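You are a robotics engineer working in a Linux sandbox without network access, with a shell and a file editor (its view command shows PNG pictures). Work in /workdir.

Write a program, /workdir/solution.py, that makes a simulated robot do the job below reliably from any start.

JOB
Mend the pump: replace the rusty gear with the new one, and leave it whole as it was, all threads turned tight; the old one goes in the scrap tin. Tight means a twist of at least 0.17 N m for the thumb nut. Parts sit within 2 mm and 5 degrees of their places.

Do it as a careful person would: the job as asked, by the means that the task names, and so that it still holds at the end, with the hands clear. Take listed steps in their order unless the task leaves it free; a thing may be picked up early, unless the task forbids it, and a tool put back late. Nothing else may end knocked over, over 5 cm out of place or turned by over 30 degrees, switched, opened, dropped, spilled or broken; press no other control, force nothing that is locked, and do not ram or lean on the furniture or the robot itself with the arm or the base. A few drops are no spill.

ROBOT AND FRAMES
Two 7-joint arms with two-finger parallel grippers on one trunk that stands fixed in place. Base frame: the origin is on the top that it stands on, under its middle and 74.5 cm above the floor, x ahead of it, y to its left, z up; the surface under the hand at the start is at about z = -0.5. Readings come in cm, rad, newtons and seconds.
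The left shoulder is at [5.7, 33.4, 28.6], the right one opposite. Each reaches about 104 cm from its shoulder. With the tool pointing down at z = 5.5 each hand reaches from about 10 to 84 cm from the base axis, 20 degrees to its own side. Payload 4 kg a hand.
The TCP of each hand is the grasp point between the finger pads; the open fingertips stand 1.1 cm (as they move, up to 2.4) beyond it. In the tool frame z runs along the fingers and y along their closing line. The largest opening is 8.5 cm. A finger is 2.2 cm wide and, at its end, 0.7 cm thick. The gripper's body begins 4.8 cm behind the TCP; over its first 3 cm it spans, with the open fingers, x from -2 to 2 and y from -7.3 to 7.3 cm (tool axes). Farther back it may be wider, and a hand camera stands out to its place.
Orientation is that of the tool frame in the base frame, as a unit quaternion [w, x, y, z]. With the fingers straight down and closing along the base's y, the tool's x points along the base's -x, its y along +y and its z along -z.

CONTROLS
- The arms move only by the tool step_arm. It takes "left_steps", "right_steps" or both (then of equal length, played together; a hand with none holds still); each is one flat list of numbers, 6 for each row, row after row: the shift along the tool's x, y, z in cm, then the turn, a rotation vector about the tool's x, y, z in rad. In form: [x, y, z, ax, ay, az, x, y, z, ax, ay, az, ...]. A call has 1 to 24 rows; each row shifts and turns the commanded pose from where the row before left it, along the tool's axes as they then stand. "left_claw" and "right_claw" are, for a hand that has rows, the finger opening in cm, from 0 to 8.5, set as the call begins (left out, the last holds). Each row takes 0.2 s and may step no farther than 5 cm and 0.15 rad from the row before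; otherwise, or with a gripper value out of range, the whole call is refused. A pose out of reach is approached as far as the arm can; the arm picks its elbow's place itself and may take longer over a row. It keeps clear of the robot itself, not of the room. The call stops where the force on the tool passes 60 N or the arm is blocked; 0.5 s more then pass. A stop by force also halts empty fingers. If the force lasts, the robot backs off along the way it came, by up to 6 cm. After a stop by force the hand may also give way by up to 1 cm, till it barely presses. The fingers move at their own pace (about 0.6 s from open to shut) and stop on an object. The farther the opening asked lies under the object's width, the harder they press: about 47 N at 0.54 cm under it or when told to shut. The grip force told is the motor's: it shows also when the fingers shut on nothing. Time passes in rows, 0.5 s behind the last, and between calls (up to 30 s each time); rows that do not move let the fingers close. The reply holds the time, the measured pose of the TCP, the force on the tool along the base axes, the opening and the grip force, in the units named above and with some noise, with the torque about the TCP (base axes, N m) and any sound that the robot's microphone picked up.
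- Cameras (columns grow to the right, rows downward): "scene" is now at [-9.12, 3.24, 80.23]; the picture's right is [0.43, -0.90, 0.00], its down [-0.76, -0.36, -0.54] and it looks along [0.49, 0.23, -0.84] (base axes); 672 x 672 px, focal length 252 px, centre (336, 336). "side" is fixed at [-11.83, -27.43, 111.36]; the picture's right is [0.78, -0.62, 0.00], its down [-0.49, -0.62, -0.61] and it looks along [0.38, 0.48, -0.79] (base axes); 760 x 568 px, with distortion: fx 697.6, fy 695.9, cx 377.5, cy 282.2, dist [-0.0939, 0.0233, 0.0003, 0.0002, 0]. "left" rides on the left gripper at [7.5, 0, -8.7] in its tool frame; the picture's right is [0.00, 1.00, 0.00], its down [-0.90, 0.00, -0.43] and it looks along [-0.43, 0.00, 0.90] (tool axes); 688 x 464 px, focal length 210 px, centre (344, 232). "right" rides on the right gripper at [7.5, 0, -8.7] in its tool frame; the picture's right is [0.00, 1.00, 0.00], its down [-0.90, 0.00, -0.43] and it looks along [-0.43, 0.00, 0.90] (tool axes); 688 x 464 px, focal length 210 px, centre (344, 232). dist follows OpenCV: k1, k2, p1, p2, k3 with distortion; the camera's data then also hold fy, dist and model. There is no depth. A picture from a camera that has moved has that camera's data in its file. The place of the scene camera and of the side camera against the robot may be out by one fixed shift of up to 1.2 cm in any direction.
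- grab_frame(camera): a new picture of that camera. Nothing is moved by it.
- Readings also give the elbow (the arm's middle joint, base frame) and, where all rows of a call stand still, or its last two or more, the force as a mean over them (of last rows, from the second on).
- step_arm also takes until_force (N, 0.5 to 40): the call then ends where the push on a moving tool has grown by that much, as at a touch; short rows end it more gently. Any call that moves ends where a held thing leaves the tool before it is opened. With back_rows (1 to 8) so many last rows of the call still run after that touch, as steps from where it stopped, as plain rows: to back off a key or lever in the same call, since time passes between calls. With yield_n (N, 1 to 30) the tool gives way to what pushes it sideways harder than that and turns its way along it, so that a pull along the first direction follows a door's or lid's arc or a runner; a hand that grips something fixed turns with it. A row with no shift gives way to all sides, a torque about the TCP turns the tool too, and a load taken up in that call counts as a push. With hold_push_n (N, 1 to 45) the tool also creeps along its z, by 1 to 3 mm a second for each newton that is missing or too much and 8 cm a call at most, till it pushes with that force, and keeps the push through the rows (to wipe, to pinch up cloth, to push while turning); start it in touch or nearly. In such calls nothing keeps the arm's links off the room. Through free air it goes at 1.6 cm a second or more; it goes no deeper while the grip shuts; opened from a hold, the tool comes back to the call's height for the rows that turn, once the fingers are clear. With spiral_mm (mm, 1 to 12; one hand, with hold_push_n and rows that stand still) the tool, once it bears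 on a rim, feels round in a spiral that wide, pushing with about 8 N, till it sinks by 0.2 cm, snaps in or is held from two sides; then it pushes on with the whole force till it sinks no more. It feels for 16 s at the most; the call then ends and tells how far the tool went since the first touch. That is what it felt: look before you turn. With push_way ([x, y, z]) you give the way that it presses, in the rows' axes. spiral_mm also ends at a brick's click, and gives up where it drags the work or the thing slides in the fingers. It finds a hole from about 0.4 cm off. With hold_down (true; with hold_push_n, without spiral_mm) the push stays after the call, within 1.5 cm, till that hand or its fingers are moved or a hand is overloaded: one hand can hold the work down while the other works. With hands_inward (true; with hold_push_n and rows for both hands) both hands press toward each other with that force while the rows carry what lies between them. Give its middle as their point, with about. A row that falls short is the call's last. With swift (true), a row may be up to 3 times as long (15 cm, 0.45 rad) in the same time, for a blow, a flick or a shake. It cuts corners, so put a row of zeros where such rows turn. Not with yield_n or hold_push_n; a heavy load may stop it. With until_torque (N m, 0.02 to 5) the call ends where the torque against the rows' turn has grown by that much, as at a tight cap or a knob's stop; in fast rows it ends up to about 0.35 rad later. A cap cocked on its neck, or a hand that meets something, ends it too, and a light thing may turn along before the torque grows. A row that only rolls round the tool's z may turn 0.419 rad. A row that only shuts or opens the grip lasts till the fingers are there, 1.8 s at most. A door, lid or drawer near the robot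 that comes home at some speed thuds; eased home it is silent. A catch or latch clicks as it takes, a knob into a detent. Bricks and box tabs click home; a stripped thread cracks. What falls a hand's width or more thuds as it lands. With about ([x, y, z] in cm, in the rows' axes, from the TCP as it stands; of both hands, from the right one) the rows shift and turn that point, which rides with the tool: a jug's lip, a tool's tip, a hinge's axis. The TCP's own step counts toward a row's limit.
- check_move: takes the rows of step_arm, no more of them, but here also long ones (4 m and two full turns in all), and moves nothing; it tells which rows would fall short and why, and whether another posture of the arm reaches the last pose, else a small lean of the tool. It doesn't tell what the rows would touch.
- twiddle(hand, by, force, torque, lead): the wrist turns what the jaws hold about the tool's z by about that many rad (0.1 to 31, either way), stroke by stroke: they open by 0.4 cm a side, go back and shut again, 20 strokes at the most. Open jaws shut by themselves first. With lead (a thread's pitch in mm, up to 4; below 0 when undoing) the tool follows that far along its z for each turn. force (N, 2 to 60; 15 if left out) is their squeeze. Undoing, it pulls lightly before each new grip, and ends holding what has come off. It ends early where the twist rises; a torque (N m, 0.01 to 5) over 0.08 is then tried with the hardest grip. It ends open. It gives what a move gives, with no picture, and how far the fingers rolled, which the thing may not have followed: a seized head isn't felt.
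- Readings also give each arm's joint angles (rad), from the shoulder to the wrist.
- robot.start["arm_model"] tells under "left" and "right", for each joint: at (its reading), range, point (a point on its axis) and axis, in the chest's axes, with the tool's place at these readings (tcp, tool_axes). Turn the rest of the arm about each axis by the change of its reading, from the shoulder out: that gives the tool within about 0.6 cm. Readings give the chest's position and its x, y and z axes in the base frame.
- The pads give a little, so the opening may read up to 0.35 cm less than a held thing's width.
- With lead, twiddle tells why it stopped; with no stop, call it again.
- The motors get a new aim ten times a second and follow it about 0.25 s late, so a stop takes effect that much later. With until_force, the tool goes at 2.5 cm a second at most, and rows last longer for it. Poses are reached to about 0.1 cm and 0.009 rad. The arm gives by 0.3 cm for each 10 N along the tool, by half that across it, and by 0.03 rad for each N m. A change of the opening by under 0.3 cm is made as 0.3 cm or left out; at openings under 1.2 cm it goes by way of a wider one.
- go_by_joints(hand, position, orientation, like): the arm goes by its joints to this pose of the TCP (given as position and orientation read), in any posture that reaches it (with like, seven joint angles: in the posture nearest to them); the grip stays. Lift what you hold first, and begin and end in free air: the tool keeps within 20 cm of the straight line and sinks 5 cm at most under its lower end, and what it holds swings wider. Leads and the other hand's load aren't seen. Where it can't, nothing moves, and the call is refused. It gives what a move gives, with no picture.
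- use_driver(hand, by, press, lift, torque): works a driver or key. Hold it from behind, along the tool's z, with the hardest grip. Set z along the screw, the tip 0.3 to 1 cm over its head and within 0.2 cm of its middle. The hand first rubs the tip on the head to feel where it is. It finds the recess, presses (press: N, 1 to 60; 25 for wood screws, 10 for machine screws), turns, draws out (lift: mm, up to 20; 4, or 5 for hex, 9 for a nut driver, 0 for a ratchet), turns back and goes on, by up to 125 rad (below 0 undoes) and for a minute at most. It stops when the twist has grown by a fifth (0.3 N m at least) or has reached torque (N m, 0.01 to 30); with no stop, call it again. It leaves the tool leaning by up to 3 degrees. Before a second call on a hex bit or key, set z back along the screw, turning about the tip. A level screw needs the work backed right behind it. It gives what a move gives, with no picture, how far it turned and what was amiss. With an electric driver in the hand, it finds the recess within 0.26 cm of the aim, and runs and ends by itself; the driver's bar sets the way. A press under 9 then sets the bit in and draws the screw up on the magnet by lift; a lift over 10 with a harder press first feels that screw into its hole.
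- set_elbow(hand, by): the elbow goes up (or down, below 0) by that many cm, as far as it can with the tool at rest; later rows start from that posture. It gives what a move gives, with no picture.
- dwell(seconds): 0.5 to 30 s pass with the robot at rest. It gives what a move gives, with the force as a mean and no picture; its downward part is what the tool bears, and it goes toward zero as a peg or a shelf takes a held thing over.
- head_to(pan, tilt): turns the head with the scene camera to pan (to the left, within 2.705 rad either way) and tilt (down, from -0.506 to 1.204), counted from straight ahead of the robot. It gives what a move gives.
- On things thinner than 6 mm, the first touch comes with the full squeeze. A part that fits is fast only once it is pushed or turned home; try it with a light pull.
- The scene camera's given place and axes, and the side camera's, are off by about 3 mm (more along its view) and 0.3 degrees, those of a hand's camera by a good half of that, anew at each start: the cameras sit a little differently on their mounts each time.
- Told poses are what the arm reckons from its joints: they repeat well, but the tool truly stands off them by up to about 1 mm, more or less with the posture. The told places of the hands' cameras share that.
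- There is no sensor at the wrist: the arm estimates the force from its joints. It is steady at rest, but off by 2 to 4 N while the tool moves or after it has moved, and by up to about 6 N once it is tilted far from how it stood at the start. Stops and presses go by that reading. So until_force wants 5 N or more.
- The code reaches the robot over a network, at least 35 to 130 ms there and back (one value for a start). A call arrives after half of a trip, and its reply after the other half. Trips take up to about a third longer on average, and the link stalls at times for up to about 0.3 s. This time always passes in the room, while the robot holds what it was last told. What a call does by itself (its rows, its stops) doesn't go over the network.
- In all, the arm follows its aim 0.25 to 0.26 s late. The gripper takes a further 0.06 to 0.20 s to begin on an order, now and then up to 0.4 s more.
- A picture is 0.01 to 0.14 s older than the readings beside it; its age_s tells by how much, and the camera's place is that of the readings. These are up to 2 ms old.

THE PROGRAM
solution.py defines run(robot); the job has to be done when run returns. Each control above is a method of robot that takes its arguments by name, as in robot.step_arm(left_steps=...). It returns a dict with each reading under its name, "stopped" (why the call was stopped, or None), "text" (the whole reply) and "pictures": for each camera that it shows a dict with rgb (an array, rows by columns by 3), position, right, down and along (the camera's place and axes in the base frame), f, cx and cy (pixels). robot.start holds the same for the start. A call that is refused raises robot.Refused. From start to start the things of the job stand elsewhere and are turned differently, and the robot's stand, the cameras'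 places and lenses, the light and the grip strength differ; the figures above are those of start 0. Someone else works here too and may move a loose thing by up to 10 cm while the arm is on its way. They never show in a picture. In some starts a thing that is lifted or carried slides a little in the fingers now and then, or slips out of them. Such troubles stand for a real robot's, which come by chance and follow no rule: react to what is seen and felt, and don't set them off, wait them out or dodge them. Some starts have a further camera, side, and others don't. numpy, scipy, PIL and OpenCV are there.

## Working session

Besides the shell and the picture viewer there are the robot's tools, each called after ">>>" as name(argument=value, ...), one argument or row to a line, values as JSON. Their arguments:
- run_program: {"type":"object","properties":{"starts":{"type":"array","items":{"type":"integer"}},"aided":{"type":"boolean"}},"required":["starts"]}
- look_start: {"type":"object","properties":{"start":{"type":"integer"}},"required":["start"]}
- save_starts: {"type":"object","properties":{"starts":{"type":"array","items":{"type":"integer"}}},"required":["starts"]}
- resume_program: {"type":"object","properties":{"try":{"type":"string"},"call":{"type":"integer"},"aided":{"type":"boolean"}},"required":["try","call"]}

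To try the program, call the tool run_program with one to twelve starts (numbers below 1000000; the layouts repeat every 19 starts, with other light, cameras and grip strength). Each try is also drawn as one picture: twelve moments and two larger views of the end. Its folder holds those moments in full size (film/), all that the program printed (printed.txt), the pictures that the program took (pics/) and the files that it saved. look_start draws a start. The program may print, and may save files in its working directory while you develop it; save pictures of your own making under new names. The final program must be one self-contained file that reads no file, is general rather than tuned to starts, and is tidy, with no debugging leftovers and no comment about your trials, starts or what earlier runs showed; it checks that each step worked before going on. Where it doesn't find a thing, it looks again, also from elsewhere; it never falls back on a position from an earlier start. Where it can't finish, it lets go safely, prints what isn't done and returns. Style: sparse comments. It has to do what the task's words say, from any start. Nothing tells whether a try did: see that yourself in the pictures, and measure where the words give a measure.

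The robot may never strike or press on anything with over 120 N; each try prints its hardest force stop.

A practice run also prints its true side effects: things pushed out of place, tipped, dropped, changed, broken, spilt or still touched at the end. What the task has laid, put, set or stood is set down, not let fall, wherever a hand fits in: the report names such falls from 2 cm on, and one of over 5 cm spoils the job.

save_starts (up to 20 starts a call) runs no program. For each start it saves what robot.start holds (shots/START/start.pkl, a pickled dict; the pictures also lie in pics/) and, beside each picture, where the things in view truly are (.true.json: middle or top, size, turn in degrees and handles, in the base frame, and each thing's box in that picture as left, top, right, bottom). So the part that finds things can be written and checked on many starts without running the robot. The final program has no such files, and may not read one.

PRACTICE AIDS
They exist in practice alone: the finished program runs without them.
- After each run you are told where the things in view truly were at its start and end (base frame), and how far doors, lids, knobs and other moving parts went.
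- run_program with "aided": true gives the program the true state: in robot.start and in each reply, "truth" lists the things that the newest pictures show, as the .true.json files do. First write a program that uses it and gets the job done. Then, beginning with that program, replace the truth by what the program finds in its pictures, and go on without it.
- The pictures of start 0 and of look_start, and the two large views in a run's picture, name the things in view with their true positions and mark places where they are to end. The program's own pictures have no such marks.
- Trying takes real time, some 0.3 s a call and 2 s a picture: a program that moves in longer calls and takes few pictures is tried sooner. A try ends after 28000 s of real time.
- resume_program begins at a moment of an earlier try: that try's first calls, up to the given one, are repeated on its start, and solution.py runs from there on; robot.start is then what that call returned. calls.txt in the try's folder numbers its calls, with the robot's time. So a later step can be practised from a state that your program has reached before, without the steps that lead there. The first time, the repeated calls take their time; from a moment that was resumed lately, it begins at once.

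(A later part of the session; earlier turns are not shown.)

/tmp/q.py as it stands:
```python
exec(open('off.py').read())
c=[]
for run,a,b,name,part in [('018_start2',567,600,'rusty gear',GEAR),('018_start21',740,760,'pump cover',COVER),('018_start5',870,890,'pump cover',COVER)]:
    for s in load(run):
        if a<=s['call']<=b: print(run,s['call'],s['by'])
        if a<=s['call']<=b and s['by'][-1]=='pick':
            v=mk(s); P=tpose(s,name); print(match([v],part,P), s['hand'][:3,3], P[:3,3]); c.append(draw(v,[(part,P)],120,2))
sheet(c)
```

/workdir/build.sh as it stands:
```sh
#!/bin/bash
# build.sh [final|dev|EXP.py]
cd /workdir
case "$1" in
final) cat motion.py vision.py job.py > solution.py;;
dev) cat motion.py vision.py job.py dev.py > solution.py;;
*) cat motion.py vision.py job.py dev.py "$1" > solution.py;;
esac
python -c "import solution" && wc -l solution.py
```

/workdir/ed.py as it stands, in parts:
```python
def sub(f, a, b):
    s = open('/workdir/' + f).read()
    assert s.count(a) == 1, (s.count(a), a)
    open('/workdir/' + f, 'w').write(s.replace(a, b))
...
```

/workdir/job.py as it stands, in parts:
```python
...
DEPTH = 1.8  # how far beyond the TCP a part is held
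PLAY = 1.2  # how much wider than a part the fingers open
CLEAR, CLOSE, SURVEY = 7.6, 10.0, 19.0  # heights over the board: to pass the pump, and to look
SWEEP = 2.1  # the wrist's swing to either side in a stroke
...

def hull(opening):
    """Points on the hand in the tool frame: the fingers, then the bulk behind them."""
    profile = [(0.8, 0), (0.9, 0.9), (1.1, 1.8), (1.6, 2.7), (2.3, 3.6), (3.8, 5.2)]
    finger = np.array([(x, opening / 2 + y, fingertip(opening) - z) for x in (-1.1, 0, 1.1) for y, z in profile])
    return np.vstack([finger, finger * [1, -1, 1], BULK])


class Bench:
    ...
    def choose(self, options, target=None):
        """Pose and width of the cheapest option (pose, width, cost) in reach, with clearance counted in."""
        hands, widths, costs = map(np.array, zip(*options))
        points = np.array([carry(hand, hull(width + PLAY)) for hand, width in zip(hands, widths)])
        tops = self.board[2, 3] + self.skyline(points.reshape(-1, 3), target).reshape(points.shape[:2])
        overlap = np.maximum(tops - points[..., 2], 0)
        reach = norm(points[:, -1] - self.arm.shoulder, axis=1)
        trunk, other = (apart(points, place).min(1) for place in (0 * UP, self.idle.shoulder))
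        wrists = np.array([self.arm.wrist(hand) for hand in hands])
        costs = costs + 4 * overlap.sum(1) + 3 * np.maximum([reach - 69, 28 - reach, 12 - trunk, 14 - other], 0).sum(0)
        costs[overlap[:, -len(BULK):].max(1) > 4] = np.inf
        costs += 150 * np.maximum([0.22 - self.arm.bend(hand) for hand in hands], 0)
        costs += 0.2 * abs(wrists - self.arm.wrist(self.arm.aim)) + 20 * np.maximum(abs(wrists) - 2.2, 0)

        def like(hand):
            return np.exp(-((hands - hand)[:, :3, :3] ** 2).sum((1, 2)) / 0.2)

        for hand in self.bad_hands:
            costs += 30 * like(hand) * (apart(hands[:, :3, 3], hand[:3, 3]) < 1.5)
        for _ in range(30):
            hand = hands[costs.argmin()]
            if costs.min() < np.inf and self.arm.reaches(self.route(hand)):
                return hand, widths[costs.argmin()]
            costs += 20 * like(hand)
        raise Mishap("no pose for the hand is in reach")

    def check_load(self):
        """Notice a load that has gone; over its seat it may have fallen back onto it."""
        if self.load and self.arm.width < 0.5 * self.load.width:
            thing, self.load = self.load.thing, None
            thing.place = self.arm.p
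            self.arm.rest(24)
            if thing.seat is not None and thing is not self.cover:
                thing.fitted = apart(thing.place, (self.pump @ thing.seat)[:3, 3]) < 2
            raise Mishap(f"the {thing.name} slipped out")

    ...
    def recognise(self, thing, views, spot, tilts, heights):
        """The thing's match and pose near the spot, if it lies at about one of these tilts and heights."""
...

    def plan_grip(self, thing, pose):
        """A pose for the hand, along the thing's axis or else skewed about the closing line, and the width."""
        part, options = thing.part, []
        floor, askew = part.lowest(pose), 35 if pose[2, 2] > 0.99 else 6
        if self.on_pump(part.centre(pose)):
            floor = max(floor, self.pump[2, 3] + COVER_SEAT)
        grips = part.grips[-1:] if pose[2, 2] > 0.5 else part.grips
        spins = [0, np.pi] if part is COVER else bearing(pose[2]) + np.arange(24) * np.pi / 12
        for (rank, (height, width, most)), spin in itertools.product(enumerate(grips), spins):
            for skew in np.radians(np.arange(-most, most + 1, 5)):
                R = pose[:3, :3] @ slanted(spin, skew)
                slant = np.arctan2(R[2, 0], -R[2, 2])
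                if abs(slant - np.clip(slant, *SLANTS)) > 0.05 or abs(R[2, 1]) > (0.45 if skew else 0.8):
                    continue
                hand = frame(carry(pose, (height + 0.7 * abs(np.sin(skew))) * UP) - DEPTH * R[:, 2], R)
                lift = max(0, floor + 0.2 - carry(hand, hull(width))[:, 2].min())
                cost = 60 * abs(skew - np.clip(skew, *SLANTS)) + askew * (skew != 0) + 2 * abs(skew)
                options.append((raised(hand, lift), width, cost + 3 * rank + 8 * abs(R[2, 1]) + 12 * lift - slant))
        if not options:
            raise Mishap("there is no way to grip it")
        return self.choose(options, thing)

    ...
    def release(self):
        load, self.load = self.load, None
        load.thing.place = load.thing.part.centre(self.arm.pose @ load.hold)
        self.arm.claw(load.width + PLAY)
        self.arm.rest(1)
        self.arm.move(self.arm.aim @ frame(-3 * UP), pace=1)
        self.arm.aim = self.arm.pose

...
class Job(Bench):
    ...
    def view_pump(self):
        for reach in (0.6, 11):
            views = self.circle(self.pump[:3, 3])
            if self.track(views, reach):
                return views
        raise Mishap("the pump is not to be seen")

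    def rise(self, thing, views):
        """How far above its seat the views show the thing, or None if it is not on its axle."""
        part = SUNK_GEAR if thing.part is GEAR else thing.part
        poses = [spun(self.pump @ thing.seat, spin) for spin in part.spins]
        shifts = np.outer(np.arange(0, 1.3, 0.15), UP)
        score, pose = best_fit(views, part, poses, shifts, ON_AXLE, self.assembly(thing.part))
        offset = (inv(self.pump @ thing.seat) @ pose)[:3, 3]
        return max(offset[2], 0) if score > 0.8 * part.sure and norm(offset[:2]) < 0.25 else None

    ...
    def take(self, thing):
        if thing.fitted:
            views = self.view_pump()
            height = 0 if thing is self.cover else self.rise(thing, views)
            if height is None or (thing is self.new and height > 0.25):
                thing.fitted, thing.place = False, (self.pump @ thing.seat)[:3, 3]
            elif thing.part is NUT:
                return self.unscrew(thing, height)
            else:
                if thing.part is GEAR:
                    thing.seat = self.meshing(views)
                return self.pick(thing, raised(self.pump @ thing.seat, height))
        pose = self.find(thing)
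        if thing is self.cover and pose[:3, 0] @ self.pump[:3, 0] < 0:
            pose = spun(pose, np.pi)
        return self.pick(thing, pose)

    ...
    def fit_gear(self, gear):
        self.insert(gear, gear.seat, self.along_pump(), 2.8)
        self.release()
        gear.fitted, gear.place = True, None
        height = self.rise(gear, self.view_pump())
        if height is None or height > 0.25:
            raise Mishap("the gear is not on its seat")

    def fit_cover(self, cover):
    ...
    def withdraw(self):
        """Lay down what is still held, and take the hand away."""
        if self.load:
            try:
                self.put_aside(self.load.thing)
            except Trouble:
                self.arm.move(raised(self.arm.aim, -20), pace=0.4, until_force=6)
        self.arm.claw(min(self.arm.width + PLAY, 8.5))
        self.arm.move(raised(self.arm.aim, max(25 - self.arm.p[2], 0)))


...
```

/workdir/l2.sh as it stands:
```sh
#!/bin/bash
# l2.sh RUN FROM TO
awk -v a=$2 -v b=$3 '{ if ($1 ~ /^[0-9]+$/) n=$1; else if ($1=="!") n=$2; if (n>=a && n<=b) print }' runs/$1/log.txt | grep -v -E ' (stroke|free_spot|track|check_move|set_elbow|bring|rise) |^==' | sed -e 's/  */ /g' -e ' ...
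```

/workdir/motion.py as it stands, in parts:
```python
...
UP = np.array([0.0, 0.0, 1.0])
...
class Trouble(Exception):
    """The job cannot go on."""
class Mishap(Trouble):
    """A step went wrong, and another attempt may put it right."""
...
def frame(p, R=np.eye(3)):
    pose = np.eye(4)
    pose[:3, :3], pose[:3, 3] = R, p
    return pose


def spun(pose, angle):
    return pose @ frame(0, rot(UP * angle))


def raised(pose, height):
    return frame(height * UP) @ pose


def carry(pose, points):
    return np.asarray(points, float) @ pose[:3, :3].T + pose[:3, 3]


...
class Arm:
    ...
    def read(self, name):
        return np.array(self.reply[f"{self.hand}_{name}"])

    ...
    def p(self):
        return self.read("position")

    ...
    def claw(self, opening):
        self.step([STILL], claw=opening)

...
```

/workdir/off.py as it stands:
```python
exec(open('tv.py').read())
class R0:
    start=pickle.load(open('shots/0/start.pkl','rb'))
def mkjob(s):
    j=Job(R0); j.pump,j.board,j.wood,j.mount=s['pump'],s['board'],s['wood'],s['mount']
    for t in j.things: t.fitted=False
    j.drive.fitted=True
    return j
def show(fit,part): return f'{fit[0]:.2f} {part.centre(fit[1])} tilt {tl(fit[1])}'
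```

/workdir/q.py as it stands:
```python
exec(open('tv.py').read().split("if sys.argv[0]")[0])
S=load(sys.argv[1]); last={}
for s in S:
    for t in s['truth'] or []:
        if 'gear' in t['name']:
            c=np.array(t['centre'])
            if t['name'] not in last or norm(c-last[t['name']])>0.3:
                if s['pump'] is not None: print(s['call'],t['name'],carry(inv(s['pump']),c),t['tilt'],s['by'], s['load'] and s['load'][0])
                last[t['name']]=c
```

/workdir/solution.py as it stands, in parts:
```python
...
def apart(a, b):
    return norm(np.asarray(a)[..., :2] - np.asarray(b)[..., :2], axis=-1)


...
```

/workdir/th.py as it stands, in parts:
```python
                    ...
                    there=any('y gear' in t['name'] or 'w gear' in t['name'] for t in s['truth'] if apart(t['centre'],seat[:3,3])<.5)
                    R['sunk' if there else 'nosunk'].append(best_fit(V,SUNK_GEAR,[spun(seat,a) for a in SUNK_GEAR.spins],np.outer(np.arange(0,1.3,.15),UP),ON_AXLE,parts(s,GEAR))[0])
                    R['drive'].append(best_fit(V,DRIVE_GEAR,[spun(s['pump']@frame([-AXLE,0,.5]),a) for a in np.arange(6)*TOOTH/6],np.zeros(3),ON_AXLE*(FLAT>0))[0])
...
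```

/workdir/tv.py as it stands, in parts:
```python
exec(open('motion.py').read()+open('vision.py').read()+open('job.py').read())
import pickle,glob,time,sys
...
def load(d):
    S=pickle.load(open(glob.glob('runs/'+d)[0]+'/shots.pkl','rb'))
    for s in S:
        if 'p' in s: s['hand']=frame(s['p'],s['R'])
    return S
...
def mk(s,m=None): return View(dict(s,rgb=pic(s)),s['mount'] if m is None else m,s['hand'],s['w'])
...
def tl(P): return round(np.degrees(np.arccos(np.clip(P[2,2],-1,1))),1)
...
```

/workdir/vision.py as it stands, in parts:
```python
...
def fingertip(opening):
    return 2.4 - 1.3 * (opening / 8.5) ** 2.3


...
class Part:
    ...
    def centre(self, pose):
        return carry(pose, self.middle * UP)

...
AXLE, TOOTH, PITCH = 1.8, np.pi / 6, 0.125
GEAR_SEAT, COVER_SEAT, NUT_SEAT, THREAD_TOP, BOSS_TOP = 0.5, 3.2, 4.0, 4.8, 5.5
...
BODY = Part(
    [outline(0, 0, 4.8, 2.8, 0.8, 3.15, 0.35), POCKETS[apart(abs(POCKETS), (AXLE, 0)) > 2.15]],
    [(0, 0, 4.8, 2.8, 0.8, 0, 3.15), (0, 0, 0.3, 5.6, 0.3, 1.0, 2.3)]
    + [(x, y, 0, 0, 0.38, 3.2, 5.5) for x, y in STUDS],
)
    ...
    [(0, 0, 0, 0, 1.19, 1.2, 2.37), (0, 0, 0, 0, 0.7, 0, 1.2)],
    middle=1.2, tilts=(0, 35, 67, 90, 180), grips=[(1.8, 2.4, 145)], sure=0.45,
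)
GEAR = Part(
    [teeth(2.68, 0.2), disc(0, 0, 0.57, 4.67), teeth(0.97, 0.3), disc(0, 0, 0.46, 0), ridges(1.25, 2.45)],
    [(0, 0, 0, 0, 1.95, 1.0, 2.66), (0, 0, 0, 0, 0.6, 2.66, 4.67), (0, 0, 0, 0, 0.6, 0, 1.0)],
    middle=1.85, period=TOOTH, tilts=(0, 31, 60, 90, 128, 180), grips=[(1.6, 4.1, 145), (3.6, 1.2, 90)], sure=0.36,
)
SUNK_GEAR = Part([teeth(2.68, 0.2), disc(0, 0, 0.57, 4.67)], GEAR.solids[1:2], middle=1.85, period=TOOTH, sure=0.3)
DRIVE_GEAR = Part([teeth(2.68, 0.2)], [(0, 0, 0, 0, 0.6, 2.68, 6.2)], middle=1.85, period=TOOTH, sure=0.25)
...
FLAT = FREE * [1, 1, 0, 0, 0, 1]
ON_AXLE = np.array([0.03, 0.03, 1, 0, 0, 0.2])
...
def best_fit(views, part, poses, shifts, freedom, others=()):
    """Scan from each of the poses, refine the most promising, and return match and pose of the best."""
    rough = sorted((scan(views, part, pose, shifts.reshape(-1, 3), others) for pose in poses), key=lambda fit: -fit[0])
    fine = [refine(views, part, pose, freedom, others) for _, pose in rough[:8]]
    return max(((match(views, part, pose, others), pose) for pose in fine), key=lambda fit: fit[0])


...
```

```bash
cd /workdir && ./l2.sh 024_start8 1340 1410 170; python tv.py 024_start8 1345 1405
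```

```text
 true [([32.3, 6.2, 4.6], -11.0, 66)]
1370 recognise -> [0.50 <[31.06 4.41 3.6 ] yaw 153.0 tilt 66.2>] 
1370 find -> <[31.06 4.41 3.6 ] yaw 153.0 tilt 66.2> 
 true [([32.3, 6.2, 4.6], -11.0, 66)]
1371 choose -> [<[33.52 7.92 7. ] yaw 55.1 tilt 163.8> 1.20] 
1386 take_up -> None hold <[-3.17 0. 4.46] yaw -102.6 tilt 130.0> slid False
 true [([32.3, 6.2, 4.6], -10.0, 65)]
1388 check_hold [] -> V hold <[-3.17 0. 4.46] yaw -102.6 tilt 130.0> slid False
1390 check_hold [] -> V hold <[-3.17 0. 4.46] yaw -102.6 tilt 130.0> slid False
1391 choose -> [<[32.8 23.45 6.27] yaw 135.0 tilt 130.0> 1.20] 
 ! 1397 row 10: touch
1397 lower -> -0.01 d [ 0.08 -0.02] z 5.28 F [ 2.5 -1.3 0.2] Tz 0.16 w 1.2 j [-0.5 -0.55 2. ]
new gear: regrip.
```

View /tmp/a.png

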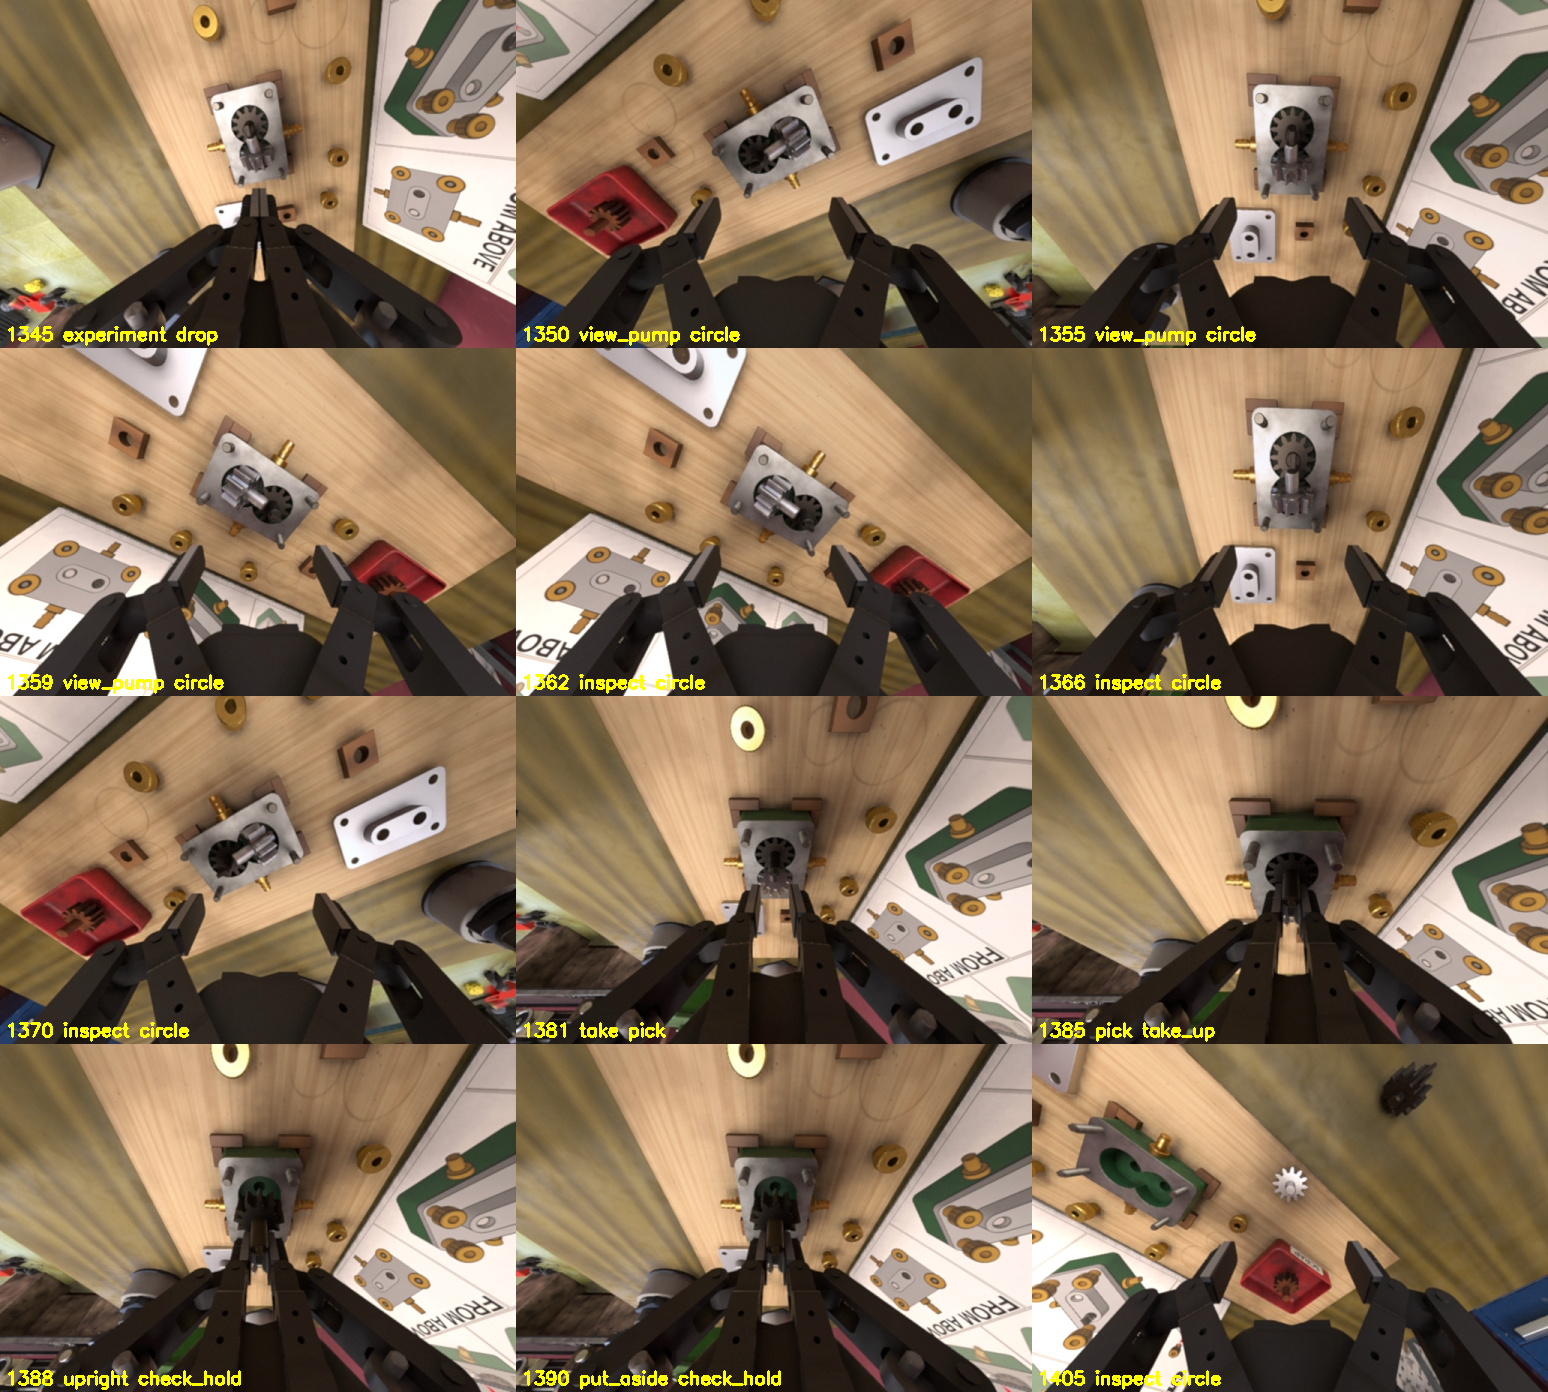

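```bash
cd /workdir && python q.py 024_start4 | cut -c1-120 | head -40; grep -n -E 'RESULT|Once' runs/024_start4/log.txt | cut -c1-150
```

```text
512 rusty gear [ 1.69 -0.08  6.76] 0 ['bring', 'upright', 'check_hold'] rusty gear
519 rusty gear [2.22 0.56 3.56] 78 ['run', 'experiment', 'drop'] rusty gear
562 rusty gear [2.29 0.12 3.56] 80 ['sightings', 'inspect', 'circle'] None
117:RESULT held [-0.09 -0.03  3.08] 0
119:RESULT dropped rusty gear at [ 1.39 -1.22 13.03] [(array([2.2, 0.5, 3.6]), 78)]
129:Once more with the rusty gear: the rusty gear slipped out.
163:Once more with the rusty gear: the hand met something.
169:Once more with the rusty gear: the hand met something.
174:Once more with the rusty gear: the fingers missed the rusty gear.
179:Once more with the rusty gear: the fingers missed the rusty gear.
185:Once more with the rusty gear: the hand met something.
191:Once more with the rusty gear: the hand met something.
197:Once more with the rusty gear: out of reach.
204:Once more with the rusty gear: the hand met something.
210:Once more with the rusty gear: the hand met something.
216:Once more with the rusty gear: the hand met something.
222:Once more with the rusty gear: the hand met something.
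223:RESULT FAIL too many mishaps with the rusty gear
```

```bash
cd /workdir && ./l2.sh 024_start4 519 900 150 | grep -v -E 'true|candidates' | head -70; python tv.py 024_start4 519 565
```

```text
542 recognise [rusty gear [V V V] [ 42.03 -16.71 1.64] [0 31 60 90]] -> [0.50 <[ 40.54 -17.45 4.2 ] yaw 129.9 tilt 78.8>] 
542 find -> <[ 40.54 -17.45 4.2 ] yaw 129.9 tilt 78.8> 
543 choose -> [<[ 44.84 -15.52 7.15] yaw 24.1 tilt 161.2> 1.20] 
 ! 556 row 4: touch
rusty gear: the rusty gear slipped out.
570 recognise [rusty gear [V V V] [ 44.71 -16.22 7.92] [0 31 60 90]] -> [0.26 <[ 41.4 -17.43 1.58] yaw 106.9 tilt 40.3>] 
570 recognise [rusty gear [V V V] [ 44.71 -16.22 7.92] [0 31 60 90]] -> [0.26 <[ 41.35 -17.45 1.62] yaw 106.6 tilt 41.2>] 
581 recognise [rusty gear [V V V] [ 52.78 -21.42 2.99] [0 31 60 90]] -> [0.12 <[ 54.07 -23.21 2.38] yaw -120.4 tilt 83.4>] 
581 recognise [rusty gear [V V V] [ 52.78 -21.42 2.99] [0 31 60 90]] -> [0.15 <[ 51.9 -21.67 2.27] yaw 52.5 tilt 89.7>] 
592 recognise [rusty gear [V V V] [ 55.74 -30.08 2.99] [0 31 60 90]] -> [0 <[ 55.6 -30.16 1.05] yaw 2.3 tilt 0.0>] 
604 recognise [rusty gear [V V V] [34.15 -4.1 2.99] [0 31 60 90]] -> [0.14 <[33.32 -6.79 5.03] yaw 160.5 tilt 130.7>] 
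604 recognise [rusty gear [V V V] [34.15 -4.1 2.99] [0 31 60 90]] -> [0.14 <[31.79 -3.51 1.13] yaw 52.4 tilt 91.4>] 
628 recognise [rusty gear [V V V] [ 48.19 -26.42 2.99] [0 31 60 90]] -> [0 <[ 45.4 -24.8 3.19] yaw 55.5 tilt 91.0>] 
628 recognise [rusty gear [V V V] [ 48.19 -26.42 2.99] [0 31 60 90]] -> [0 <[ 47. -26.11 1.38] yaw 65.7 tilt 87.8>] 
640 recognise [rusty gear [V V V] [50.43 -9.79 2.99] [0 31 60 90]] -> [0 <[50.23 -7.9 2.91] yaw 56.1 tilt 92.2>] 
640 recognise [rusty gear [V V V] [50.43 -9.79 2.99] [0 31 60 90]] -> [0 <[ 48.61 -10.34 1.39] yaw 61.3 tilt 92.0>] 
651 recognise [rusty gear [V V V] [31.69 -3.24 2.99] [0 31 60 90]] -> [0.14 <[31.6 -5.52 4.88] yaw 152.5 tilt 126.5>] 
651 recognise [rusty gear [V V V] [31.69 -3.24 2.99] [0 31 60 90]] -> [0.13 <[33.57 -2.12 1.62] yaw -34.8 tilt 91.9>] 
675 recognise [rusty gear [V V V] [ 54.16 -28. 2.99] [0 31 60 90]] -> [0 <[ 55.6 -30.17 1.09] yaw 62.2 tilt 0.0>] 
675 recognise [rusty gear [V V V] [ 54.16 -28. 2.99] [0 31 60 90]] -> [0 <[ 55.6 -30.17 1.09] yaw 32.2 tilt 0.0>] 
688 recognise [rusty gear [V V V] [24.79 -7.17 2.99] [0 31 60 90]] -> [0.19 <[24.05 -4.53 4.17] yaw -34.8 tilt 87.1>] 
688 recognise [rusty gear [V V V] [24.79 -7.17 2.99] [0 31 60 90]] -> [0.13 <[27.75 -7.05 1.43] yaw -130.5 tilt 60.3>] 
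699 recognise [rusty gear [V V V] [42.81 -4.54 2.99] [0 31 60 90]] -> [0 <[42.16 -2.68 3.17] yaw 56.2 tilt 91.3>] 
699 recognise [rusty gear [V V V] [42.81 -4.54 2.99] [0 31 60 90]] -> [0 <[42.98 -2.6 1.64] yaw -34.1 tilt 89.8>] 
722 recognise [rusty gear [V V V] [ 32.95 -11.27 2.99] [0 31 60 90]] -> [0 <[ 33.5 -11.82 2.57] yaw 56.9 tilt 80.7>] 
722 recognise [rusty gear [V V V] [ 32.95 -11.27 2.99] [0 31 60 90]] -> [0.23 <[ 34.67 -14.14 2.06] yaw 58.6 tilt 114.9>] 
734 recognise [rusty gear [V V V] [44.39 -6.62 2.99] [0 31 60 90]] -> [0 <[46.03 -6.71 3.19] yaw -112.5 tilt 62.7>] 
734 recognise [rusty gear [V V V] [44.39 -6.62 2.99] [0 31 60 90]] -> [0 <[40.87 -4.83 1.69] yaw 66.8 tilt 97.0>] 
745 recognise [rusty gear [V V V] [ 40.95 -15.57 2.99] [0 31 60 90]] -> [0.52 <[ 40.2 -16.43 4.18] yaw 76.0 tilt 79.2>] 
745 find -> <[ 40.2 -16.43 4.18] yaw 76.0 tilt 79.2> 
746 choose -> [<[ 45.01 -17.54 7.16] yaw -12.9 tilt 150.8> 1.20] 
 ! 755 row 7: touch
rusty gear: the hand met something.
769 recognise [rusty gear [V V V] [ 41.97 -16.84 4.52] [0 31 60 90]] -> [0.50 <[ 40.17 -16.43 4.16] yaw 76.7 tilt 79.9>] 
769 find -> <[ 40.17 -16.43 4.16] yaw 76.7 tilt 79.9> 
770 choose -> [<[ 45.26 -17.55 7.01] yaw 167.7 tilt 135.1> 1.20] 
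 ! 778 row 7: touch
rusty gear: the hand met something.
791 recognise [rusty gear [V V V] [ 41.95 -16.82 4.48] [0 31 60 90]] -> [0.54 <[ 40.17 -16.42 4.22] yaw 82.0 tilt 80.3>] 
791 find -> <[ 40.17 -16.42 4.22] yaw 82.0 tilt 80.3> 
792 choose -> [<[ 43. -16.64 7.59] yaw -20.4 tilt 155.3> 4.10] 
rusty gear: the fingers missed the rusty gear.
817 recognise [rusty gear [V V V] [ 41.95 -16.82 4.53] [0 31 60 90]] -> [0.51 <[ 40.19 -16.44 4.17] yaw 77.0 tilt 79.5>] 
817 find -> <[ 40.19 -16.44 4.17] yaw 77.0 tilt 79.5> 
818 choose -> [<[ 43.41 -16.86 7.5 ] yaw 151.2 tilt 134.0> 4.10] 
rusty gear: the fingers missed the rusty gear.
839 recognise [rusty gear [V V V] [ 41.97 -16.82 4.51] [0 31 60 90]] -> [0.50 <[ 40.14 -16.51 4.16] yaw 78.1 tilt 79.8>] 
839 find -> <[ 40.14 -16.51 4.16] yaw 78.1 tilt 79.8> 
840 choose -> [<[ 44.73 -17.81 7.43] yaw -3.2 tilt 155.8> 1.20] 
 ! 849 row 9: touch
rusty gear: the hand met something.
863 recognise [rusty gear [V V V] [ 41.92 -16.85 4.49] [0 31 60 90]] -> [0.51 <[ 40.14 -16.52 4.16] yaw 78.1 tilt 79.7>] 
863 find -> <[ 40.14 -16.52 4.16] yaw 78.1 tilt 79.7> 
864 choose -> [<[ 43.17 -17.11 6.94] yaw -11.0 tilt 145.3> 4.10] 
 ! 874 row 8: touch
rusty gear: the hand met something.
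888 recognise [rusty gear [V V V] [ 41.92 -16.86 4.49] [0 31 60 90]] -> [0.52 <[ 40.13 -16.49 4.23] yaw 78.1 tilt 80.2>] 
888 find -> <[ 40.13 -16.49 4.23] yaw 78.1 tilt 80.2> 
889 choose -> [<[ 45.37 -17.54 6.68] yaw 168.7 tilt 119.8> 1.20] 
 ! 893 right hand SHORT: row 5 (row 5: joint 6 at its end; short by 0.5 cm and 0.105 rad)
rusty gear: out of reach.
 ! 895 right hand SHORT: row 1 (row 1: joint 6 at its end; short by 1.5 cm and 0.0 rad)
```

View /tmp/a.png

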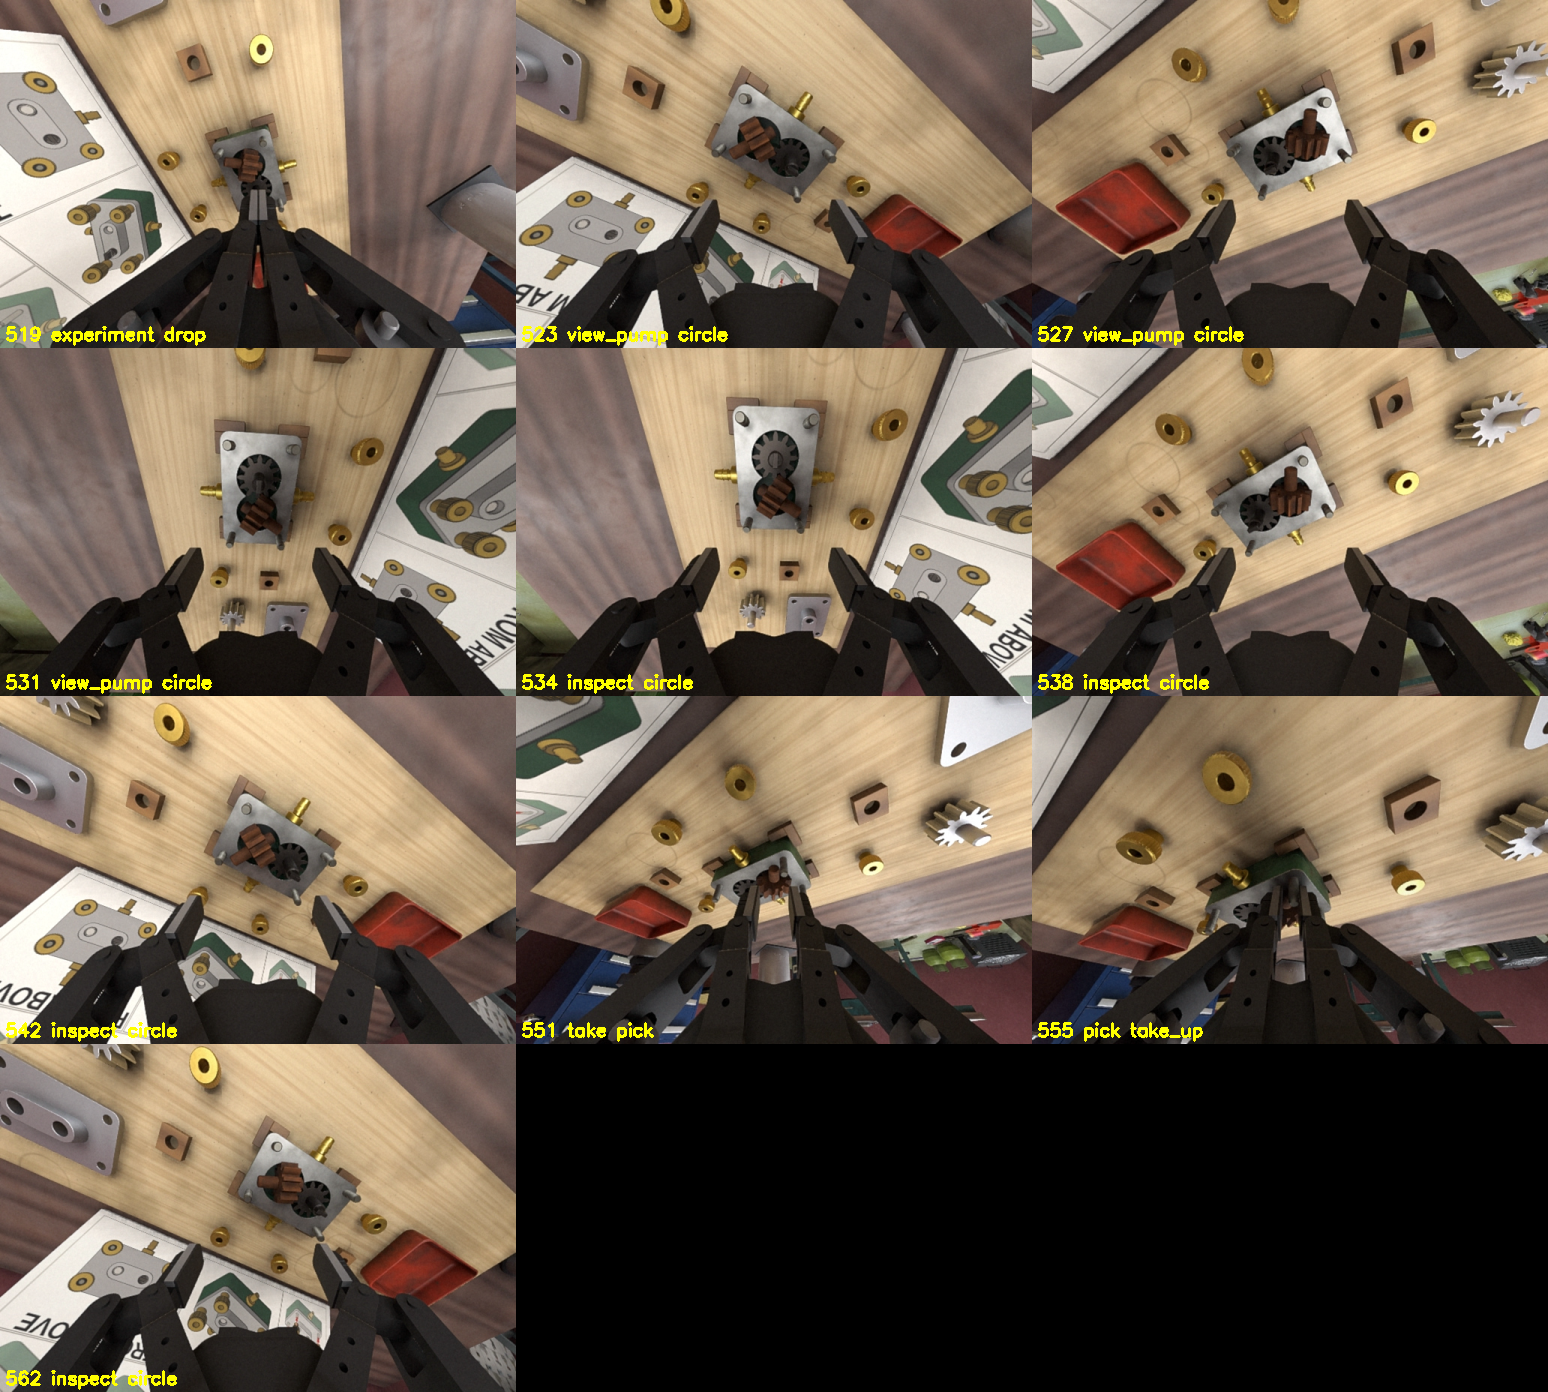

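```bash
cd /workdir && cat > dg.py <<'E'
exec(open('tv.py').read().split("if sys.argv[0]")[0])
from multiprocessing import Pool
def one(d):
    out=[]
    try: S=load(d)
    except Exception: return d,out
    i=0
    while i+2<len(S):
        g=S[i:i+3]
        if all('by' in s and 'view_pump' in s['by'] and 'fit_gear' in s['by'] for s in g):
            V=[mk(s) for s in g]; pump=S[min(i+3,len(S)-1)]['pump']
            seat=frame([-AXLE,0,GEAR_SEAT])
            poses=[spun(pump@seat,sp) for sp in np.arange(6)*TOOTH/6]
            out.append(round(best_fit(V,DRIVE_GEAR,poses,np.zeros(3),ON_AXLE*(FLAT>0))[0],2)); i+=3
        else: i+=1
    return d,out
D=sorted(d[5:] for d in glob.glob('runs/0[12]*') if glob.glob(d+'/shots.pkl'))
with Pool(4) as p: R=p.map(one,D)
a=sorted((x,d) for d,o in R for x in o); print(len(a)); print([(float(x),d) for x,d in a[:12]]); print(a[len(a)//2],a[-1])
E
nproc; timeout 550 python dg.py; cat ed.py
```

```text
2
39
[(-0.11999999731779099, '023_start0'), (-0.10999999940395355, '024_start8'), (0.3799999952316284, '018_start29'), (0.4000000059604645, '018_start17'), (0.4000000059604645, '019_start10'), (0.4099999964237213, '018_start8'), (0.4099999964237213, '019_start1'), (0.41999998688697815, '019_start12'), (0.41999998688697815, '019_start16'), (0.41999998688697815, '019_start29'), (0.4300000071525574, '024_start1'), (0.4300000071525574, '024_start2')]
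(np.float32(0.48), '018_start4') (np.float32(0.59), '024_start6')
def sub(f, a, b):
    s = open('/workdir/' + f).read()
    assert s.count(a) == 1, (s.count(a), a)
    open('/workdir/' + f, 'w').write(s.replace(a, b))
def fn(f, name, text, indent='    '):
    """replace a whole function/method"""
    import re
    s = open('/workdir/' + f).read()
    a = s.index(f'\n{indent}def {name}(') + 1
    m = re.search(r'\n\n(?=%s[^ \n]|\n?[^ \n])' % indent, s[a:])
    b = a + m.start() + 1 if m else len(s)
    text = text.strip('\n')
    open('/workdir/' + f, 'w').write(s[:a] + text + '\n' + s[b:] if text else s[:a - 1] + s[b:])
```

```bash
cd /workdir && mkdir -p bak/024 && cp motion.py vision.py job.py bak/024/ && python - <<'E'
from ed import *
sub('vision.py','grips=[(1.8, 2.4, 145)], sure=0.45,','grips=[(1.8, 2.4, 145)], sure=0.42,')
sub('vision.py','middle=1.85, period=TOOTH, sure=0.3)','middle=1.85, period=TOOTH, sure=0.28)')
sub('job.py','score > 0.8 * part.sure and norm','score > 0.85 * part.sure and norm')
sub('job.py','''            thing, self.load = self.load.thing, None
            thing.place = self.arm.p
''','''            thing = self.unload()
''')
sub('job.py','''    def check_load(self):
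''','''    def unload(self):
        """Note that the load has left the hand, and where."""
        load, self.load = self.load, None
        load.thing.place = load.thing.part.centre(self.arm.pose @ load.hold)
        return load.thing

    def check_load(self):
''')
sub('job.py','''        load, self.load = self.load, None
        load.thing.place = load.thing.part.centre(self.arm.pose @ load.hold)
        self.arm.claw(load.width + PLAY)
''','''        self.arm.claw(open_for(self.load.width))
        self.unload()
''')
s=open('job.py').read()
s=s.replace('min(self.arm.width + PLAY, 8.5)','open_for(self.arm.width)').replace('width + PLAY','open_for(width)')
s=s.replace('PLAY = 1.2  # how much wider than a part the fingers open\n','')
open('job.py','w').write(s)
sub('job.py','''def hull(opening):
''','''def open_for(width):
    return min(width + np.clip(0.6 * width, 0.7, 1.2), 8.5)


def hull(opening):
''')
sub('job.py','''                options.append((raised(hand, lift), width, cost + 3 * rank + 8 * abs(R[2, 1]) + 12 * lift - slant))
''','''                cost += 3 * rank + 8 * abs(R[2, 1]) + 12 * lift - slant
                if not self.catches_drive(raised(hand, lift), width):
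                    options.append((raised(hand, lift), width, cost))
''')
sub('job.py','''    def plan_grip(self, thing, pose):
''','''    def catches_drive(self, hand, width):
        """Whether the pads, shut to this width, would pinch the drive gear's shaft as well."""
        x, y, z = carry(inv(hand) @ self.pump @ self.drive.seat, np.outer([3, 4, 5, 6], UP)).T
        return ((abs(x) < 1.6) & (abs(abs(y) - width / 2) < 0.8) & (z < fingertip(width) + 0.2)).any()

    def plan_grip(self, thing, pose):
''')
sub('job.py','''        height = self.rise(gear, self.view_pump())
        if height is None or height > 0.25:
            raise Mishap("the gear is not on its seat")
''','''        views = self.view_pump()
        height = self.rise(gear, views)
        if height is None or height > 0.25:
            raise Mishap("the gear is not on its seat")
        if self.rise(self.drive, views) is None:
            raise Trouble("the drive gear is not in its place")
''')
E
grep -n 'PLAY\|open_for' job.py
python - <<'E'
s=open('/workdir/dg.py').read()
a=s.index("            seat=frame"); b=s.index("        else: i+=1")
s=s[:a]+'''            seat=frame([-AXLE,0,GEAR_SEAT])
            poses=[spun(pump@seat,sp) for sp in DRIVE_GEAR.spins]
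            sc,P=best_fit(V,DRIVE_GEAR,poses,np.outer(np.arange(0,1.3,.15),UP),ON_AXLE,[(BODY,pump),(GEAR,pump@frame([AXLE,0,GEAR_SEAT]))])
            out.append((round(float(sc),2),str((inv(pump@seat)@P)[:3,3]))); i+=3
'''+s[b:]
s=s.replace("[(float(x),d) for x,d in a[:12]]","*a[:12],sep='\\n'").replace('Pool(4)','Pool(2)')
open('/workdir/dg2.py','w').write(s)
E
timeout 550 python dg2.py
```

```text
44:def open_for(width):
136:        points = np.array([carry(hand, hull(open_for(width))) for hand, width in zip(hands, widths)])
356:        self.travel(above, open_for(width))
372:            self.arm.claw(open_for(width))
381:            self.arm.claw(open_for(width))
414:        self.arm.claw(open_for(self.load.width))
748:        self.arm.claw(open_for(self.arm.width))
39
((-0.13, '[-0.    0.01  0.15]'), '023_start0')
((-0.11, '[ 0.01 -0.    0.05]'), '024_start8')
((0.06, '[ 0.06 -0.01  0.63]'), '024_start7')
((0.09, '[ 0.03 -0.01  0.64]'), '015_start26')
((0.09, '[0.03 0.01 0.68]'), '024_start9')
((0.11, '[0.04 0.   0.7 ]'), '018_start21')
((0.38, '[-0.  0. -0.]'), '018_start29')
((0.39, '[ 0.02 -0.01  0.01]'), '019_start10')
((0.4, '[-0.   -0.    0.01]'), '018_start17')
((0.4, '[-0.01 -0.    0.09]'), '018_start8')
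((0.41, '[ 0.02 -0.    0.02]'), '019_start1')
((0.41, '[-0.02 -0.01  0.01]'), '019_start16')
((0.46, '[ 0.01  0.01 -0.04]'), '019_start18') ((0.61, '[ 0.02  0.01 -0.06]'), '018_start9')
```

```bash
cd /workdir && sed -i 's/for sp in DRIVE_GEAR.spins/for sp in np.arange(8)*TOOTH\/8/' dg2.py && timeout 550 python dg2.py
python - <<'E'
s=open('/workdir/dg2.py').read()
s=s.replace("seat=frame([-AXLE,0,GEAR_SEAT])","seat=frame([AXLE,0,GEAR_SEAT])").replace("best_fit(V,DRIVE_GEAR","best_fit(V,SUNK_GEAR").replace("(GEAR,pump@frame([AXLE,0,GEAR_SEAT]))","(DRIVE_GEAR,pump@frame([-AXLE,0,GEAR_SEAT]))")
open('/workdir/dg3.py','w').write(s)
E
timeout 550 python dg3.py
```

```text
39
((-0.13, '[0.  0.  0.1]'), '023_start0')
((-0.11, '[ 0.01 -0.    0.05]'), '024_start8')
((0.38, '[-0.  0. -0.]'), '018_start29')
((0.4, '[ 0.02 -0.01  0.  ]'), '019_start10')
((0.4, '[-0.   -0.    0.01]'), '018_start17')
((0.4, '[-0.01 -0.    0.09]'), '018_start8')
((0.41, '[0.02 0.   0.01]'), '019_start1')
((0.42, '[-0.02 -0.01 -0.02]'), '019_start16')
((0.42, '[0.   0.01 0.01]'), '019_start12')
((0.43, '[-0.01  0.01 -0.02]'), '019_start29')
((0.43, '[-0.02 -0.01 -0.  ]'), '024_start2')
((0.43, '[-0.02 -0.01 -0.06]'), '024_start1')
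((0.48, '[ 0.01  0.01 -0.02]'), '019_start14') ((0.61, '[ 0.02  0.01 -0.05]'), '018_start9')
39
((0.45, '[-0.    0.01 -0.22]'), '024_start8')
((0.59, '[-0.03  0.01  0.15]'), '018_start29')
((0.59, '[0.02 0.01 0.11]'), '018_start2')
((0.6, '[ 0.   -0.    0.24]'), '019_start10')
((0.61, '[ 0.03 -0.01  0.17]'), '019_start1')
((0.61, '[-0.01  0.    0.16]'), '019_start29')
((0.61, '[0.01 0.01 0.18]'), '019_start12')
((0.62, '[-0.02  0.01  0.06]'), '024_start1')
((0.63, '[ 0.01 -0.01  0.14]'), '018_start0')
((0.63, '[-0.01 -0.03  0.12]'), '024_start2')
((0.63, '[0.01 0.03 0.13]'), '019_start14')
((0.64, '[-0.02  0.03  0.18]'), '015_start22')
((0.66, '[-0.01 -0.06  0.06]'), '023_start5') ((0.73, '[ 0.02 -0.02  0.02]'), '024_start6')
```

```bash
cd /workdir && python - <<'E'
from ed import *
sub('job.py','poses = [spun(self.pump @ thing.seat, spin) for spin in part.spins]','poses = [spun(self.pump @ thing.seat, spin) for spin in np.unique(np.arange(8) * part.period / 8)]')
sub('job.py','(thing is self.new and height > 0.25)','(thing is self.new and height > 0.4)')
sub('job.py','if height is None or height > 0.25:','if height is None or height > 0.4:')
E
./build.sh final; awk 'length>120' solution.py; python -c "import ast;ast.parse(open('/workdir/solution.py').read())"; python -m pyflakes solution.py 2>&1 | head; cat > t4.py <<'E'
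exec(open('tv.py').read().split("if sys.argv[0]")[0])
st=pickle.load(open('shots/8/start.pkl','rb'))
class R:
    start=st
    class Refused(Exception): pass
    def check_move(s,**k): return {'text':'every row is in reach'}
for run,c0,c1,pose,name in (('024_start8',1360,1370,None,'new'),('024_start4',735,745,None,'old'),('024_start4',532,542,None,'old')):
    S=[s for s in load(run) if c0<=s['call']<=c1]
    j=Job(R()); j.pump=S[0]['pump']; j.board=S[0]['board']; j.wood=S[0]['wood']; j.views=[mk(s) for s in S]
    j.arm,j.idle=sorted((j.arm,j.idle),key=lambda a:abs(apart(a.shoulder,j.pump[:3,3])-47)); j.arm.aim=S[-1]['hand']
    for t in j.things: t.fitted=t is j.drive
    th=getattr(j,name)
    sc,P=j.recognise(th,j.views,carry(j.pump,[1.8,0,3]),GEAR.tilts,0.75*np.arange(8))
    print(run,sc,tl(P))
    for k in range(4):
        h,w=j.plan_grip(th,P); j.bad_hands.append(h); print('  ',carry(inv(j.pump),h[:3,3]),tl(h),w)
    j.bad_hands.clear(); j.old.fitted=True
    h,w=j.plan_grip(j.old,j.pump@j.old.seat); print(' fitted',carry(inv(j.pump),h[:3,3]),tl(h),w)
    j.cover.fitted=True
    h,w=j.plan_grip(j.cover,j.pump@j.cover.seat); print(' cover',carry(inv(j.pump),h[:3,3]),tl(h),w)
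E
timeout 500 python t4.py
```

```text
1360 solution.py
python3.13: No module named pyflakes
024_start8 0.4991896 66.4
   [ 1.23 -0.01  5.67] 173.6 4.1
   [ 0.6  -0.02  5.79] 143.6 4.1
   [ 0.68 -0.02  5.81] 148.6 4.1
   [ 1.22 -0.41  6.27] 165.2 4.1
 fitted [ 1.8 -0.   5.9] 180.0 1.2
 cover [0.   0.   6.65] 180.0 2.4
024_start4 0.5193316 79.3
   [4.85 0.77 6.29] 147.8 1.2
   [2.54 0.61 6.44] 156.2 4.1
   [5.04 1.24 5.56] 120.7 1.2
   [3.02 0.66 6.36] 134.1 4.1
 fitted [1.8 0.  5.9] 180.0 1.2
 cover [-0.   -0.    6.65] 180.0 2.4
024_start4 0.4919709 79.0
   [3.38 2.62 6.01] 161.0 1.2
   [2.55 1.18 5.8 ] 146.0 4.1
   [3.25 3.06 6.27] 143.6 1.2
   [2.05 1.12 6.44] 156.4 4.1
 fitted [1.8 0.  5.9] 180.0 1.2
 cover [-0.   -0.    6.65] 180.0 2.4
```

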